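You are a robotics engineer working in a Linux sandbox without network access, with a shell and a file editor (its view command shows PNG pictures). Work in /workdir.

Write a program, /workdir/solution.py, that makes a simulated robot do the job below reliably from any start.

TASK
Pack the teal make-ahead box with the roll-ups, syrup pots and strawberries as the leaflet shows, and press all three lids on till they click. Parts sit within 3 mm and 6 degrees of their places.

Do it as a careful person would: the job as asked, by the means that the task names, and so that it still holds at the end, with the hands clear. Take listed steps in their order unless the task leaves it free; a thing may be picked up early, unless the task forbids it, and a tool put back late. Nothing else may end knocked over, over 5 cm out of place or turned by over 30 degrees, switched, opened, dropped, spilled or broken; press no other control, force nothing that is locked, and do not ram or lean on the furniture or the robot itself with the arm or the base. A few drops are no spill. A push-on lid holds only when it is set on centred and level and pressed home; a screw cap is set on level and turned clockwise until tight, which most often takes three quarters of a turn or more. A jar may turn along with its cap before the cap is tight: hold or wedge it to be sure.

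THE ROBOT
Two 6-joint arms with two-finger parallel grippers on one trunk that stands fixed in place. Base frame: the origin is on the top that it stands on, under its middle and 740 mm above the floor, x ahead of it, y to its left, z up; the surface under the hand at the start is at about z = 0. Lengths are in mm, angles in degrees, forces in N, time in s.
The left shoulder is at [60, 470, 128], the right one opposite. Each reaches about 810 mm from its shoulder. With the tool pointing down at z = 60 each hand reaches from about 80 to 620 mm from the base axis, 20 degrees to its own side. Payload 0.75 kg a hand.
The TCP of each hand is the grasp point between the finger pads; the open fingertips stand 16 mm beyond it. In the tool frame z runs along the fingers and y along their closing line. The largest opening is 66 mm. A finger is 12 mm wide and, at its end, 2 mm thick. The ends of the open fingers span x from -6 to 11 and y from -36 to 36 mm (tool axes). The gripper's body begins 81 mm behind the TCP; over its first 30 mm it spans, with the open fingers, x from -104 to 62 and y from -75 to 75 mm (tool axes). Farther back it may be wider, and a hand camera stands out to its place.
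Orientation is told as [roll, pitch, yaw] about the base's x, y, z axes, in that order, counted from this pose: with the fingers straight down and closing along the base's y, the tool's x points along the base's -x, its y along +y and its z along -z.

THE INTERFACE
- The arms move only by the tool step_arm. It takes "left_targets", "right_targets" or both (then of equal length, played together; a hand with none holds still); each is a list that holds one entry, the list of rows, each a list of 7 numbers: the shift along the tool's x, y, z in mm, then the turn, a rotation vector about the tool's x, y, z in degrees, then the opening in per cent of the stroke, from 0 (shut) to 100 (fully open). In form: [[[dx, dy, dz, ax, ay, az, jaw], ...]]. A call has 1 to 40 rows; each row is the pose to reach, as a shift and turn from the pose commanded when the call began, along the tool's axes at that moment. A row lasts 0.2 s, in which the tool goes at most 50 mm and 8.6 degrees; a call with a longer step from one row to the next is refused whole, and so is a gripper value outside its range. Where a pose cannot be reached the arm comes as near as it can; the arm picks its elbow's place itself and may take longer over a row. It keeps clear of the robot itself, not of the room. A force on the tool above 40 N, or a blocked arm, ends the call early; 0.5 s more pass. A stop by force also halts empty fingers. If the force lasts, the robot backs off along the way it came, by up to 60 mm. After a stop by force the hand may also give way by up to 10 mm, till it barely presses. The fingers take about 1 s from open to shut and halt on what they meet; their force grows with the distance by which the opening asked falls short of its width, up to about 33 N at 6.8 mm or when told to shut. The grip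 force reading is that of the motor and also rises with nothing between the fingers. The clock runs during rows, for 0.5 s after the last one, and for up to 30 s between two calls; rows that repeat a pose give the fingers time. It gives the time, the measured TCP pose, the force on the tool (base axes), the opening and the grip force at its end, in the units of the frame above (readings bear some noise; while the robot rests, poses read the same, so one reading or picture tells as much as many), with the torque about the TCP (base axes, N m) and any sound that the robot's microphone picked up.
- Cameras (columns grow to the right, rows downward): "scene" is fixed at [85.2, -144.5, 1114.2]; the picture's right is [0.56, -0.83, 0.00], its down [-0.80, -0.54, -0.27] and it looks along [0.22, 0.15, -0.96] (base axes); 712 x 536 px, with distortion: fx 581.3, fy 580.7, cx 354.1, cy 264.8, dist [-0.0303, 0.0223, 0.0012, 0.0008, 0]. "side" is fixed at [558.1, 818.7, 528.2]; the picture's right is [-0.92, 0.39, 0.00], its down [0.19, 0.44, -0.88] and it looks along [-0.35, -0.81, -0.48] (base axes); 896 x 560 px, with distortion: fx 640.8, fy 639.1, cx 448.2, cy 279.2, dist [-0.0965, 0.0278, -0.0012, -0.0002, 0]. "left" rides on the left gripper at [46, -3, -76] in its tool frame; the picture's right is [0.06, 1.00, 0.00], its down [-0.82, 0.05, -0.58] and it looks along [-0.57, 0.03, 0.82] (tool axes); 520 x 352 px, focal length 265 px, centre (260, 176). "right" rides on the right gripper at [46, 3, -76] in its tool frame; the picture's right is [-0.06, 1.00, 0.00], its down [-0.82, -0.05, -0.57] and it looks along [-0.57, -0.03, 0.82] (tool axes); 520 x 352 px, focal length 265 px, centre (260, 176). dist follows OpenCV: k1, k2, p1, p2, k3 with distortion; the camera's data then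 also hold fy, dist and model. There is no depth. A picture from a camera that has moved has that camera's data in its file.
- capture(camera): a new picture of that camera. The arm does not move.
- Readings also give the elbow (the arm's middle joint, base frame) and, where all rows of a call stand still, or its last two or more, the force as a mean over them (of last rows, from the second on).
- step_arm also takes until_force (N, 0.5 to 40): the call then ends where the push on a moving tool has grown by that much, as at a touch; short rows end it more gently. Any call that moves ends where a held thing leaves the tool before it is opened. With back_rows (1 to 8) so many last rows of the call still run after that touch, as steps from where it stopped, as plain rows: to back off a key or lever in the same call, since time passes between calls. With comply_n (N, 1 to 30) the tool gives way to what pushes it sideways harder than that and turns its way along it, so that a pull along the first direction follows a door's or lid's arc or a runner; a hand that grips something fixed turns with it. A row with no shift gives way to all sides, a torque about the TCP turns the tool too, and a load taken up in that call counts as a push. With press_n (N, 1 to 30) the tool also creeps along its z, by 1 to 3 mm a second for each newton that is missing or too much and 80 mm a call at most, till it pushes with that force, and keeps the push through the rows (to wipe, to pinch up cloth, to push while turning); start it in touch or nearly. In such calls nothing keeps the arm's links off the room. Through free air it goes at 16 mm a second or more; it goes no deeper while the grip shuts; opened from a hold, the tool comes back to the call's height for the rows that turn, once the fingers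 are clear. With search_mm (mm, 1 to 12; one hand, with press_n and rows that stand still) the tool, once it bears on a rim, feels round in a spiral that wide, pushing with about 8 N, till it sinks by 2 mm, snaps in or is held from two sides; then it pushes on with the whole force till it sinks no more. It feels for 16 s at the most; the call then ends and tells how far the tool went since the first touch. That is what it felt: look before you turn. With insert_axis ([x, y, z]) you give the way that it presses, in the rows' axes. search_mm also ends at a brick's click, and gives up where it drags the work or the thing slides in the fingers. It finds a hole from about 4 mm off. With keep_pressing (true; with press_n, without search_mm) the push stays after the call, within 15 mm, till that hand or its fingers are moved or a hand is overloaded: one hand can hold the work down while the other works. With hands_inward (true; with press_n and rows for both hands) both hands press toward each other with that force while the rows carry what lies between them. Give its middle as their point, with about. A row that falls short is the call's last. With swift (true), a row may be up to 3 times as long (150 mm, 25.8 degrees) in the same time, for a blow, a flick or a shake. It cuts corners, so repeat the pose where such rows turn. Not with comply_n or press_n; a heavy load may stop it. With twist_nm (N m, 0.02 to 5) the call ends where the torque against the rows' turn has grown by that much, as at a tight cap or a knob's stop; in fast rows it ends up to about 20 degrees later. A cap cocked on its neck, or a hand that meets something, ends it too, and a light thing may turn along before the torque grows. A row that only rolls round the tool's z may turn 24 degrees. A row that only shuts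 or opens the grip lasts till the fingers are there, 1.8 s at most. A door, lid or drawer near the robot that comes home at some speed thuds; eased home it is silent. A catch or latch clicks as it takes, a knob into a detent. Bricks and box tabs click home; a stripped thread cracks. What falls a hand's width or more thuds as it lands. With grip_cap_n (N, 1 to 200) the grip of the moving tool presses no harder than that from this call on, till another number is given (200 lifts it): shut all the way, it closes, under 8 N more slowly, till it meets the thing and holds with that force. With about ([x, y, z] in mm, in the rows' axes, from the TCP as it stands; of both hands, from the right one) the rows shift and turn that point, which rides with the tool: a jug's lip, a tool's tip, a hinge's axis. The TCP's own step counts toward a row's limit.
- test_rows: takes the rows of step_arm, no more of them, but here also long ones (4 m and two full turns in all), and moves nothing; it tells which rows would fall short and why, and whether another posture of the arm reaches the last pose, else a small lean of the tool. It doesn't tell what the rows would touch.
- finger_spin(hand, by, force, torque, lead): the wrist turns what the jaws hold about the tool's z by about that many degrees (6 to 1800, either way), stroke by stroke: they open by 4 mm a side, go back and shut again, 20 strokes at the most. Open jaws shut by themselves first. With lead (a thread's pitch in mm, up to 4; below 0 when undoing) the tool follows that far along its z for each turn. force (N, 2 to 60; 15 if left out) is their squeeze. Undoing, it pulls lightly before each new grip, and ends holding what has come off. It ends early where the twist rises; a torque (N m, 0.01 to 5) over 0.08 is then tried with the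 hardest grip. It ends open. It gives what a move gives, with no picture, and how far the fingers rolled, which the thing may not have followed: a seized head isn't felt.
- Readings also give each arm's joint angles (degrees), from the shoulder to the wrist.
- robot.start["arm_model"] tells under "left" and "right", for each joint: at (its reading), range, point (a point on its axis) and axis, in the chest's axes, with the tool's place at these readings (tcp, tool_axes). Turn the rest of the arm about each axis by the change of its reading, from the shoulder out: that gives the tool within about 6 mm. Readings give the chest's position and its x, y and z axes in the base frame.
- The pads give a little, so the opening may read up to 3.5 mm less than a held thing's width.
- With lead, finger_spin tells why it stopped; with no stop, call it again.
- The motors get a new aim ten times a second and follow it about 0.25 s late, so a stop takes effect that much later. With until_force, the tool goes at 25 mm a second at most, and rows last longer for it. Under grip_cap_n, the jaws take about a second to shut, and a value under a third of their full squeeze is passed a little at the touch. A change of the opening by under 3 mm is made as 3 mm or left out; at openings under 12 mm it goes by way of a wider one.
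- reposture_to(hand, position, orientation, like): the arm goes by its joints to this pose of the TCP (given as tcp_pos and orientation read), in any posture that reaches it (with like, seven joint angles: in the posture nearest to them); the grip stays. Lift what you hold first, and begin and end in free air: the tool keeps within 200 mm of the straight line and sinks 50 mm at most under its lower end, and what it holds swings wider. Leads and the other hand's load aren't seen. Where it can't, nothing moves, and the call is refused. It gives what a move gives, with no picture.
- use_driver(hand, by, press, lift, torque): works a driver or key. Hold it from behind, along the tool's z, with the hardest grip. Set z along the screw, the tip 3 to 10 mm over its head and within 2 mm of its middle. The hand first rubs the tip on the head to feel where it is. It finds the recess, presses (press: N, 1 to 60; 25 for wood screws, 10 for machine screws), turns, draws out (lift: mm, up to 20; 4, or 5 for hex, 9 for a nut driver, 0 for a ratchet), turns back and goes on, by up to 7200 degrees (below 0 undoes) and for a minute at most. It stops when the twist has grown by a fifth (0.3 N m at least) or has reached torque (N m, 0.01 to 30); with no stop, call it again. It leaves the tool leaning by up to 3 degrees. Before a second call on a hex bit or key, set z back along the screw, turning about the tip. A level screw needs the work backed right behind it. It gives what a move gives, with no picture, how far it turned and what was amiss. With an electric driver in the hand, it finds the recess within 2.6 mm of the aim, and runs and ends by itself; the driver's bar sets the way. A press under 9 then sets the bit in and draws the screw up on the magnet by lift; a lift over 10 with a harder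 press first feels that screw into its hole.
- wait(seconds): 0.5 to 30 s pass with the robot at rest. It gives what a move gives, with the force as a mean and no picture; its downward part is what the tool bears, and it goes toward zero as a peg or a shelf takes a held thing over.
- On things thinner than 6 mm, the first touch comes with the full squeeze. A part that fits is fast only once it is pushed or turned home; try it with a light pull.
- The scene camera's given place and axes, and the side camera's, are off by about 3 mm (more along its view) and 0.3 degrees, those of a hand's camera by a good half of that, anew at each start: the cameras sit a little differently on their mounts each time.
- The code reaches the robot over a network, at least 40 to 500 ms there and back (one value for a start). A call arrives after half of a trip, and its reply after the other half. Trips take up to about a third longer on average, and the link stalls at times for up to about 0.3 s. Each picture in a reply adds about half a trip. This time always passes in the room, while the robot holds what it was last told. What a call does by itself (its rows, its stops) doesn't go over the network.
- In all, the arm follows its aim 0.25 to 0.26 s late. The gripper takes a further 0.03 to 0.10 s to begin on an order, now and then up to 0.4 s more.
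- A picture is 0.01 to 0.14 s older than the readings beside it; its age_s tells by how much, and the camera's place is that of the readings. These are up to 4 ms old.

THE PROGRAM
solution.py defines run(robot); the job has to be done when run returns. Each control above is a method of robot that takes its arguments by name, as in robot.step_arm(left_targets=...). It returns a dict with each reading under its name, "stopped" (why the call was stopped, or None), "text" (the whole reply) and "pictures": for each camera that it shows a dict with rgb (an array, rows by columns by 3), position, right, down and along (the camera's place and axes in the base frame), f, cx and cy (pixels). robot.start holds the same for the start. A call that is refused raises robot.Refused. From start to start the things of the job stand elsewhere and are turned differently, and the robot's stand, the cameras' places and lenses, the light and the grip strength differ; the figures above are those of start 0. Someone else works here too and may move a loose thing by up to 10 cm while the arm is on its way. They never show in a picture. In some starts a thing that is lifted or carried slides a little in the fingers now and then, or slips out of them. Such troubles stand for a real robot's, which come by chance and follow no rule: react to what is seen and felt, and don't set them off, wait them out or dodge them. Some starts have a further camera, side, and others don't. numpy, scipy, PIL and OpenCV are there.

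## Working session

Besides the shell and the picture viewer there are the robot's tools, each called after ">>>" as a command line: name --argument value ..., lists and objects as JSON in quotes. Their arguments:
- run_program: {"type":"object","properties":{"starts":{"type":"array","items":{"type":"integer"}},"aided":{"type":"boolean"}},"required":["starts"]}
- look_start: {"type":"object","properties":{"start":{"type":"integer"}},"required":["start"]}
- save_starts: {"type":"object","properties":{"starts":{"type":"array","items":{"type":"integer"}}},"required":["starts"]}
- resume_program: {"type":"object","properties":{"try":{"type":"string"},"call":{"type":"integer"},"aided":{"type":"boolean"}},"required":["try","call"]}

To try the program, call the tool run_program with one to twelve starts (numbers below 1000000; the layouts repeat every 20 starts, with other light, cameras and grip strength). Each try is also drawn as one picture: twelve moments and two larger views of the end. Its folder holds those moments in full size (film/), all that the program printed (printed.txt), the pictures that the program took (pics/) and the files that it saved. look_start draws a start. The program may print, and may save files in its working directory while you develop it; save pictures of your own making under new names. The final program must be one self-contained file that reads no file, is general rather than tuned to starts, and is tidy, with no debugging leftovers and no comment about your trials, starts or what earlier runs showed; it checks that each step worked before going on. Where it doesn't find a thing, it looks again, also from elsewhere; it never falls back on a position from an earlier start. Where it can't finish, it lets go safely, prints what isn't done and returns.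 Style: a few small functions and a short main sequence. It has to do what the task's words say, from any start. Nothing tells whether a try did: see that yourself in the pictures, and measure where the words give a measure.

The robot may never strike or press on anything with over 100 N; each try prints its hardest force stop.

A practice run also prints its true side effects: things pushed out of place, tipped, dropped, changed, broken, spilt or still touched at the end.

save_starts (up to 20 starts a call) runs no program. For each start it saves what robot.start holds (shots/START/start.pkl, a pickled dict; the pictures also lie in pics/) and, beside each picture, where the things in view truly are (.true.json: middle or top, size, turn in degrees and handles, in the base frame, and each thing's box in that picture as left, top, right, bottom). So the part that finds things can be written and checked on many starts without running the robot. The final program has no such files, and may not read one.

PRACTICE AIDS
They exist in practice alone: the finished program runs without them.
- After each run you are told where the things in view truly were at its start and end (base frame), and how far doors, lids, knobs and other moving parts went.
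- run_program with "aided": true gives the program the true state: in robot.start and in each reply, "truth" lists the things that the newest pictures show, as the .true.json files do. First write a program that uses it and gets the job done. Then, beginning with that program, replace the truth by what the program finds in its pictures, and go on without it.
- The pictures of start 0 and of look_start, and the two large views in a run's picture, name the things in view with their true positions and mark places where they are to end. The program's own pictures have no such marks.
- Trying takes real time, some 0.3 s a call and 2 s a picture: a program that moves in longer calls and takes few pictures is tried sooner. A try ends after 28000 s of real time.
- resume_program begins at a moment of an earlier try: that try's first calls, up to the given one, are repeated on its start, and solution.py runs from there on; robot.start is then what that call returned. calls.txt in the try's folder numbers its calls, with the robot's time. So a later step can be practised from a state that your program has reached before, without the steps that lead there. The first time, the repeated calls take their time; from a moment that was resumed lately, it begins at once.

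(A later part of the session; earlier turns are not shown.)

```bash
cd /workdir && ls dev runs 2>/dev/null | head -100; cat dev/dbg.py; cat dev/rebuild.py dev/why.py dev/heldtrue.py dev/seg.sh dev/tr.sh
```

```text
dev:
b1.py
berry.py
bias.py
breach.py
btilt.py
byaw.py
c1.py
c2.py
cal55.py
caldata.py
calfit.py
calrep.py
calres.py
cap.py
case.py
cases.py
checks.py
dbg.py
ed.py
er.py
ex1.py
ex2.py
ex3.py
ex4.py
ex_roll.py
exlib.py
f1.py
final.py
fit.py
graze.py
heap.py
heldno.py
heldroll.py
heldtrue.py
hints.py
inner.py
ins.py
jl.py
k1.py
k2.py
k3.py
k4.py
kin_test.py
lag.py
lag2.py
lag3.py
leaf.py
leaf2.py
leaf3.py
lv.py
mk.sh
multi.py
multi2.py
old
ov.py
p1.py
p125.py
p2.py
p3.py
p4.py
plot.py
potdbg.py
potpic.py
pots.py
pots2.py
pots3.py
pots4.py
q1.py
q2.py
q3.py
q4.py
q5.py
q6.py
r1.py
r2.py
r3.py
r4.py
reachmap.py
rebuild.py
recall.py
relbias.py
release.py
replay.py
rolldata.py
rollgrip.py
rolltint.py
s1.py
s2.py
s3.py
scene.py
score.py
seen.py
seg.sh
settle.py
settle2.py
sheet.py
slide2.py
slide3.py
slides.py


# ================================================================ development only
import os, pickle, time, builtins, traceback
np.set_printoptions(precision=2, suppress=True, linewidth=200)
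NAMES = {'make-ahead box': BOX, 'long divider': LONG, 'short divider': SHORT, 'roll-up rack': RACK, 'french toast roll-up': ROLL,
         'syrup pot': POT, 'syrup pot lid': CAP, 'garnish strawberry': BERRY, 'make-ahead box lid': LID}
DBG = dict(n=0, log=[], fits=[], truth=None, room=None, calls=0, reply=None)
LOGF = open(os.environ.get('TRACE', 'trace.txt'), 'w')
def say(*a, **k): builtins.print(*a, file=LOGF, **k); LOGF.flush()
def print(*a): builtins.print(*a); say('\nPRINT', *a)
def truth_of(r):
    t = r.get('truth')
    return None if t is None else (t['things'] if isinstance(t, dict) else t)
def true_pose(t):
    k = NAMES[t['name']]
    return level(t['centre'][0], t['centre'][1], t['centre'][2] - (k.top + k.bottom) / 2, t['yaw'])
def show(T): return '(%.1f %.1f %.1f | %.1f tilt %.1f)' % (*T[:3, 3], heading(T), np.degrees(np.arccos(min(1, abs(T[2, 2])))))
def packed(r):
    r = dict(r); r['pictures'] = {n: {**p, 'rgb': cv2.imencode('.png', p['rgb'][:, :, ::-1])[1]} for n, p in r.get('pictures', {}).items()}
    return r
class Spy:
    def __init__(s, r): s.r = r; s.Refused = r.Refused; s.start = r.start; DBG['log'].append(dict(kind='start', r=packed(r.start)))
    def step_arm(s, **k):
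        DBG['calls'] += 1; DBG['reply'] = r = s.r.step_arm(**k); DBG['log'].append(dict(kind='step', k=k, r=packed(r))); return r
    def capture(s, camera):
        DBG['calls'] += 1; r = s.r.capture(camera=camera); DBG['truth'] = truth_of(r); q = packed(r); DBG['pic'] = q['pictures'][camera]
        DBG['log'].append(dict(kind='capture', camera=camera, r=q)); return r
_send = Arm.send
def send(self, aims, **o):
    try: _send(self, aims, **o)
    finally:
        r = DBG['reply']; s = self.side
        extra = [l for l in r['text'].split('\n') if l and not l.startswith(('left_', 'right_', 'chest', 'clock', 'stops so far', 'left joints', 'right joints'))]
        say(f"\n  #{DBG['calls']} t={r['clock']:.0f} {s[0]} {show(self.pose)} o{self.opening} F{r[s + '_contact_force']} g{r[s + '_grasp_force']}", o or '', r['stopped'] or '', extra or '', end='')
        DBG['log'].append(dict(kind='move', side=s, r={k: v for k, v in r.items() if k not in ('pictures', 'truth')}, aim=self.aim, way=self.way.copy(), pose=self.pose))
Arm.send = send
_move = Arm.move
def move(self, *goals, **o):
    _move(self, *goals, **o); say(' miss', self.miss(goals[-1]).round(1), end=''); DBG['log'][-1]['goal'] = goals[-1]; DBG['log'][-1]['opt'] = o
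Arm.move = move
_measure = Room.measure
_fit = Room.fit
def fit(self, *a):
    f = _fit(self, *a); DBG.setdefault('each', []).append(f); return f
Room.fit = fit
def measure(self, shot, thing, slacks=()):
    DBG['each'] = []; before = thing.place(); ok = _measure(self, shot, thing, slacks)
    each = ' '.join('-' if f is None else '%.2f/%.2f/%.0f' % (f.share, f.score, f.surprise) for f in DBG['each'])
    if ok is not None or slacks or DBG['each'][0]: DBG['fits'].append((thing, ok, twist(inv(before) @ thing.place()), each if slacks or not ok else ''))
    return ok
Room.measure = measure
def record(self, name):
    cam = self.cameras[name]
    jpg = DBG['pic']['rgb']
    DBG['log'].append(dict(kind='look', n=DBG['n'], name=name, png=jpg, pic={k: v for k, v in DBG['pic'].items() if k != 'rgb'}, cam=cam.place(), truth=DBG['truth'],
                           things=[(t.kind.name, t.place(), t.parent.side if isinstance(t.parent, Arm) else None, {f[0]: f[1] for f in DBG['fits']}.get(t)) for t in self.known()],
                           arms={s: (a.place(), a.opening, a.angles, a.errors, self.cameras[s].pose) for s, a in self.arms.items()}))
_look = Room.look
def look(self, name, *a, **k):
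    DBG['fits'] = []; t0 = time.process_time(); lost = [t for t in a if not t.known]; out = _look(self, name, *a, **k); DBG['n'] += 1
    cam = self.cameras[name]; txt = []
    for thing, ok, d, focus in DBG['fits']:
        s = f"{thing.kind.name}{'' if ok else ' NO' if ok is not None else ' ??'}" + (f' <{focus}>' if focus else '')
        if abs(d).max() > 1.2: s += ' d' + str(d.round(1))
        c = [true_pose(t) for t in DBG['truth'] or [] if NAMES.get(t['name']) is thing.kind]
        if c and ok:
            P = thing.place(); T = min(c, key=lambda T: norm(T[:3, 3] - P[:3, 3])); e = P[:3, 3] - T[:3, 3]
            y = 0 if thing.kind.turns is ROUND else wrap(heading(P) - heading(T), 360 / len(thing.kind.turns))
            if abs(e).max() > 3 or abs(y) > 2.5: s += ' ERR(%.1f %.1f %.1f|%.1f)' % (*e, y)
        if s != thing.kind.name: txt.append(s)
    txt += [f"SOUGHT {t.kind.name} {show(t.place()) if t.known else 'MISSING'}" for t in lost]
    say(f"\nLOOK {DBG['n']} #{DBG['calls']} {name} {time.process_time() - t0:.1f}s:", '; '.join(txt), end='')
    record(self, name)
    return out
Room.look = look
_cal = Room.calibrate_arm
def cal(self, arm):
    DBG['fits'] = []; scores = []; f0 = Room.fit
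    def spy(s, *a): f = f0(s, *a); scores.append('-' if f is None else '%.2f/%.2f/%.0f' % (f.share, f.score, f.surprise)); return f
    Room.fit = spy
    try: ok = _cal(self, arm)
    finally: Room.fit = f0
    DBG['n'] += 1; say(f"\nLOOK {DBG['n']} #{DBG['calls']} {arm.side} 0s: CAL <{ok} {' '.join(scores)}>", end=''); record(self, arm.side)
    return ok
Room.calibrate_arm = cal
def _wrap(name):
    f = globals()[name]
    def g(*a, **k):
        say(f"\n-- {name}", *[x.kind.name for x in a if isinstance(x, (Seat, Thing))], *[x.side for x in a if isinstance(x, Arm)], end='')
        return f(*a, **k)
    globals()[name] = g
for _n in ('fill', 'approach', 'grasp', 'shift', 'carry', 'insert', 'let_go', 'press', 'recover'): _wrap(_n)
_lower = lower
def lower(room, arm, seat, turn, height):
    _lower(room, arm, seat, turn, height); say(' OFF', seat.offset().round(1), end='')
_filled = Seat.filled
def filled(self, margin=0):
    ok = _filled(self, margin)
    if margin and ok: return ok
    say(f"\nCHECK {self.kind.name} {ok} offset {self.offset()} tries {self.tries} rel {twist(inv(self.place()) @ self.thing.place()).round(1)}", end='')
    B = [true_pose(t) for t in DBG['truth'] or [] if t['name'] == 'make-ahead box']
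    c = [t for t in DBG['truth'] or [] if NAMES.get(t['name']) is self.kind]
    if B and c and self.base and self.tries:
        t = min(c, key=lambda t: norm(t['centre'] - self.thing.place()[:3, 3])); say(' TRUE in box', show(inv(B[0]) @ true_pose(t)), t['tilt'], end='')
    return ok
Seat.filled = filled
_run = run
def run(robot):
    try: _run(Spy(robot))
    except Exception: print(traceback.format_exc())
    finally: pickle.dump(DBG['log'], open(os.environ.get('LOG', 'log.pkl'), 'wb'))
import sys; _b=sys.argv[1:]; sys.argv=['x']; exec(open('/workdir/dev/scene.py').read().split("if __name__=='__main__'")[0]); args=_b
def rebuild(log,l):
    fake=Fake(log); room=Room(fake); room.belief.doubt*=0.002
    for s,arm in room.arms.items():
        P,o,ang,err,mount=l['arms'][s]; arm.errors=err; arm.opening=o; arm.take_reading(joint_frames(s,ang)[-1]); room.cameras[s].pose=mount
    if l['name']=='scene': room.cameras['scene'].pose=l['cam']
    for n,T,side,ok in l['things']:
        t=next(t for t in room.things if t.kind.name==n and not t.known)
        t.rest(T,t.kind.doubt(1,.5,.3),room.arms[side] if side else None); t.known=True; t.ok=ok
    fake.capture=lambda camera: {'pictures':{camera:picture(l)}}
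    return room
def runs(pats):
    seen=set()
    for pat in pats:
        for f in sorted(glob.glob(f'/workdir/runs/{pat}*/log.pkl')):
            run=f.split('/')[-2]; st=run.split('start')[1]
            if st not in seen: seen.add(st); yield run
def truths(l,kind): return [u for u in l['truth'] or [] if NAMES.get(u['name']) is kind]
"""why.py RUN kind looks: candidates and fits for a kind in logged looks"""
exec(open('/workdir/dev/rebuild.py').read())
log=loadlog(args[0]); L={l['n']:l for l in log if l['kind']=='look'}; kind=KIND[args[1]]; ims=[]
for n in map(int,args[2].split(',')):
    l=L[n]; room=rebuild(log,l); shot=room.capture(l['name']); cam=shot.camera.place()
    for t in room.things:
        if t.kind is kind: t.lose(); thing=t
    P=likely_places(shot.view,cam,kind)
    for u in truths(l,kind):
        d=[norm(np.array(p[:2])-u['centre'][:2]) for p in P]; k=int(np.argmin(d)) if d else -1
        s=f"look {n} true {u['centre']} rank {k}/{len(P)} d {d[k] if d else 0:.0f}"
        for name,g in (('cand',room.standing(kind,*P[k])),('true',room.standing(kind,*u['centre'][:2],u['yaw']))):
            thing.rest(g,kind.doubt(5,.4,.2)); f=room.fit(shot,thing)
            s+=f" | {name} "+('-' if f is None else '%.2f/%.2f len %.0f at %s'%(f.share,f.score,f.length,(cam@f.pose)[:3,3].round(0)))
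            if f and name=='cand':
                v=shot.view; o=Outline(v,kind.shape,f.pose); c=v.pixels(carried(f.pose,kind.shape.bounds.mean(0))); r=max(25,abs(o.pixels-c).max()*1.4); z=150/r
                M=np.array([[z,0,150-z*c[0]],[0,z,150-z*c[1]]]); im=cv2.warpAffine(np.clip(v.image,0,255).astype(np.uint8)[:,:,::-1],M,(300,300),flags=cv2.INTER_CUBIC); ims.append(im.copy())
                off,st=o.evidence(v,kind.tints,7); tot=(st*np.exp(-.5*(off/np.hypot(.6,o.play)[:,None])**2)).sum(1); cc=np.minimum(tot/np.where(o.outer,.6,.45),1)
                for p,q in zip(o.pixels,cc): cv2.circle(im,tuple(np.round((M@[*p,1])*4).astype(int)),6,(0,int(255*q),int(255*(1-q))),-1,shift=2)
                ims.append(im)
        print(s)
tile(ims,4)
"""heldtrue.py RUN kindname fromlook tolook: true pose of the held thing in the believed tool frame"""
import sys; a=sys.argv[1:]; sys.argv=['x']; exec(open('/workdir/dev/lv.py').read().split("if __name__")[0])
N={'roll-up':'french toast roll-up','strawberry':'garnish strawberry','syrup pot':'syrup pot','pot lid':'syrup pot lid','rack':'roll-up rack'}
for n,l in looks(a[0]).items():
    if not int(a[2])<=n<=int(a[3]): continue
    h=[t for t in l['things'] if t[0]==a[1] and t[2]]
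    if not h or not l['truth']: continue
    A,op=l['arms'][h[0][2]][:2]; c=[t for t in l['truth'] if t['name']==N[a[1]]]
    if not c: continue
    t=min(c,key=lambda t:norm(t['centre']-A[:3,3]))
    print(n,l['name'],'open %.1f'%op,'true',carried(inv(A),t['centre']).round(1),'yaw %.0f tilt %.0f'%(wrap(t['yaw']-heading(A),180),t['tilt']),t.get('size'),'believed',carried(inv(A),h[0][1][:3,3]).round(1),h[0][3])
#!/bin/bash
# seg.sh RUN from to : trace lines between two calls, without the things out of focus
W=2000 /workdir/dev/tr.sh $1 | awk -v a=$2 -v b=$3 '{if(match($0,/#[0-9]+/)) n=substr($0,RSTART+1,RLENGTH-1)+0} n>=a&&n<=b' | python3 -c "
import sys,re
for l in sys.stdin:
    l=l.rstrip()
    if l.startswith('LOOK'):
        h,t=l.split('s:',1); l=h.rsplit(' ',1)[0]+':'+';'.join(p for p in t.split(';') if ('<' in p and ((' NO ' not in p and ' ?? ' not in p) or p.count('/')>2 or p is t.split(';')[-1])) or 'SOUGHT' in p or ' d[' in p)
    l=re.sub(r\"\{'until_force': 15\}|; the commanded.*|\s+$\",'',l); print(re.sub(r' +',' ',l)[:${W:-220}])"
#!/bin/bash
# tr.sh RUN [pattern] : filtered trace
f=$(ls -d /workdir/runs/$1* | head -1)/trace.txt
sed -E 's/ ERR\([^)]*\)//g' $f | grep -E "${2:-.}" | cut -c1-${W:-240}
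```

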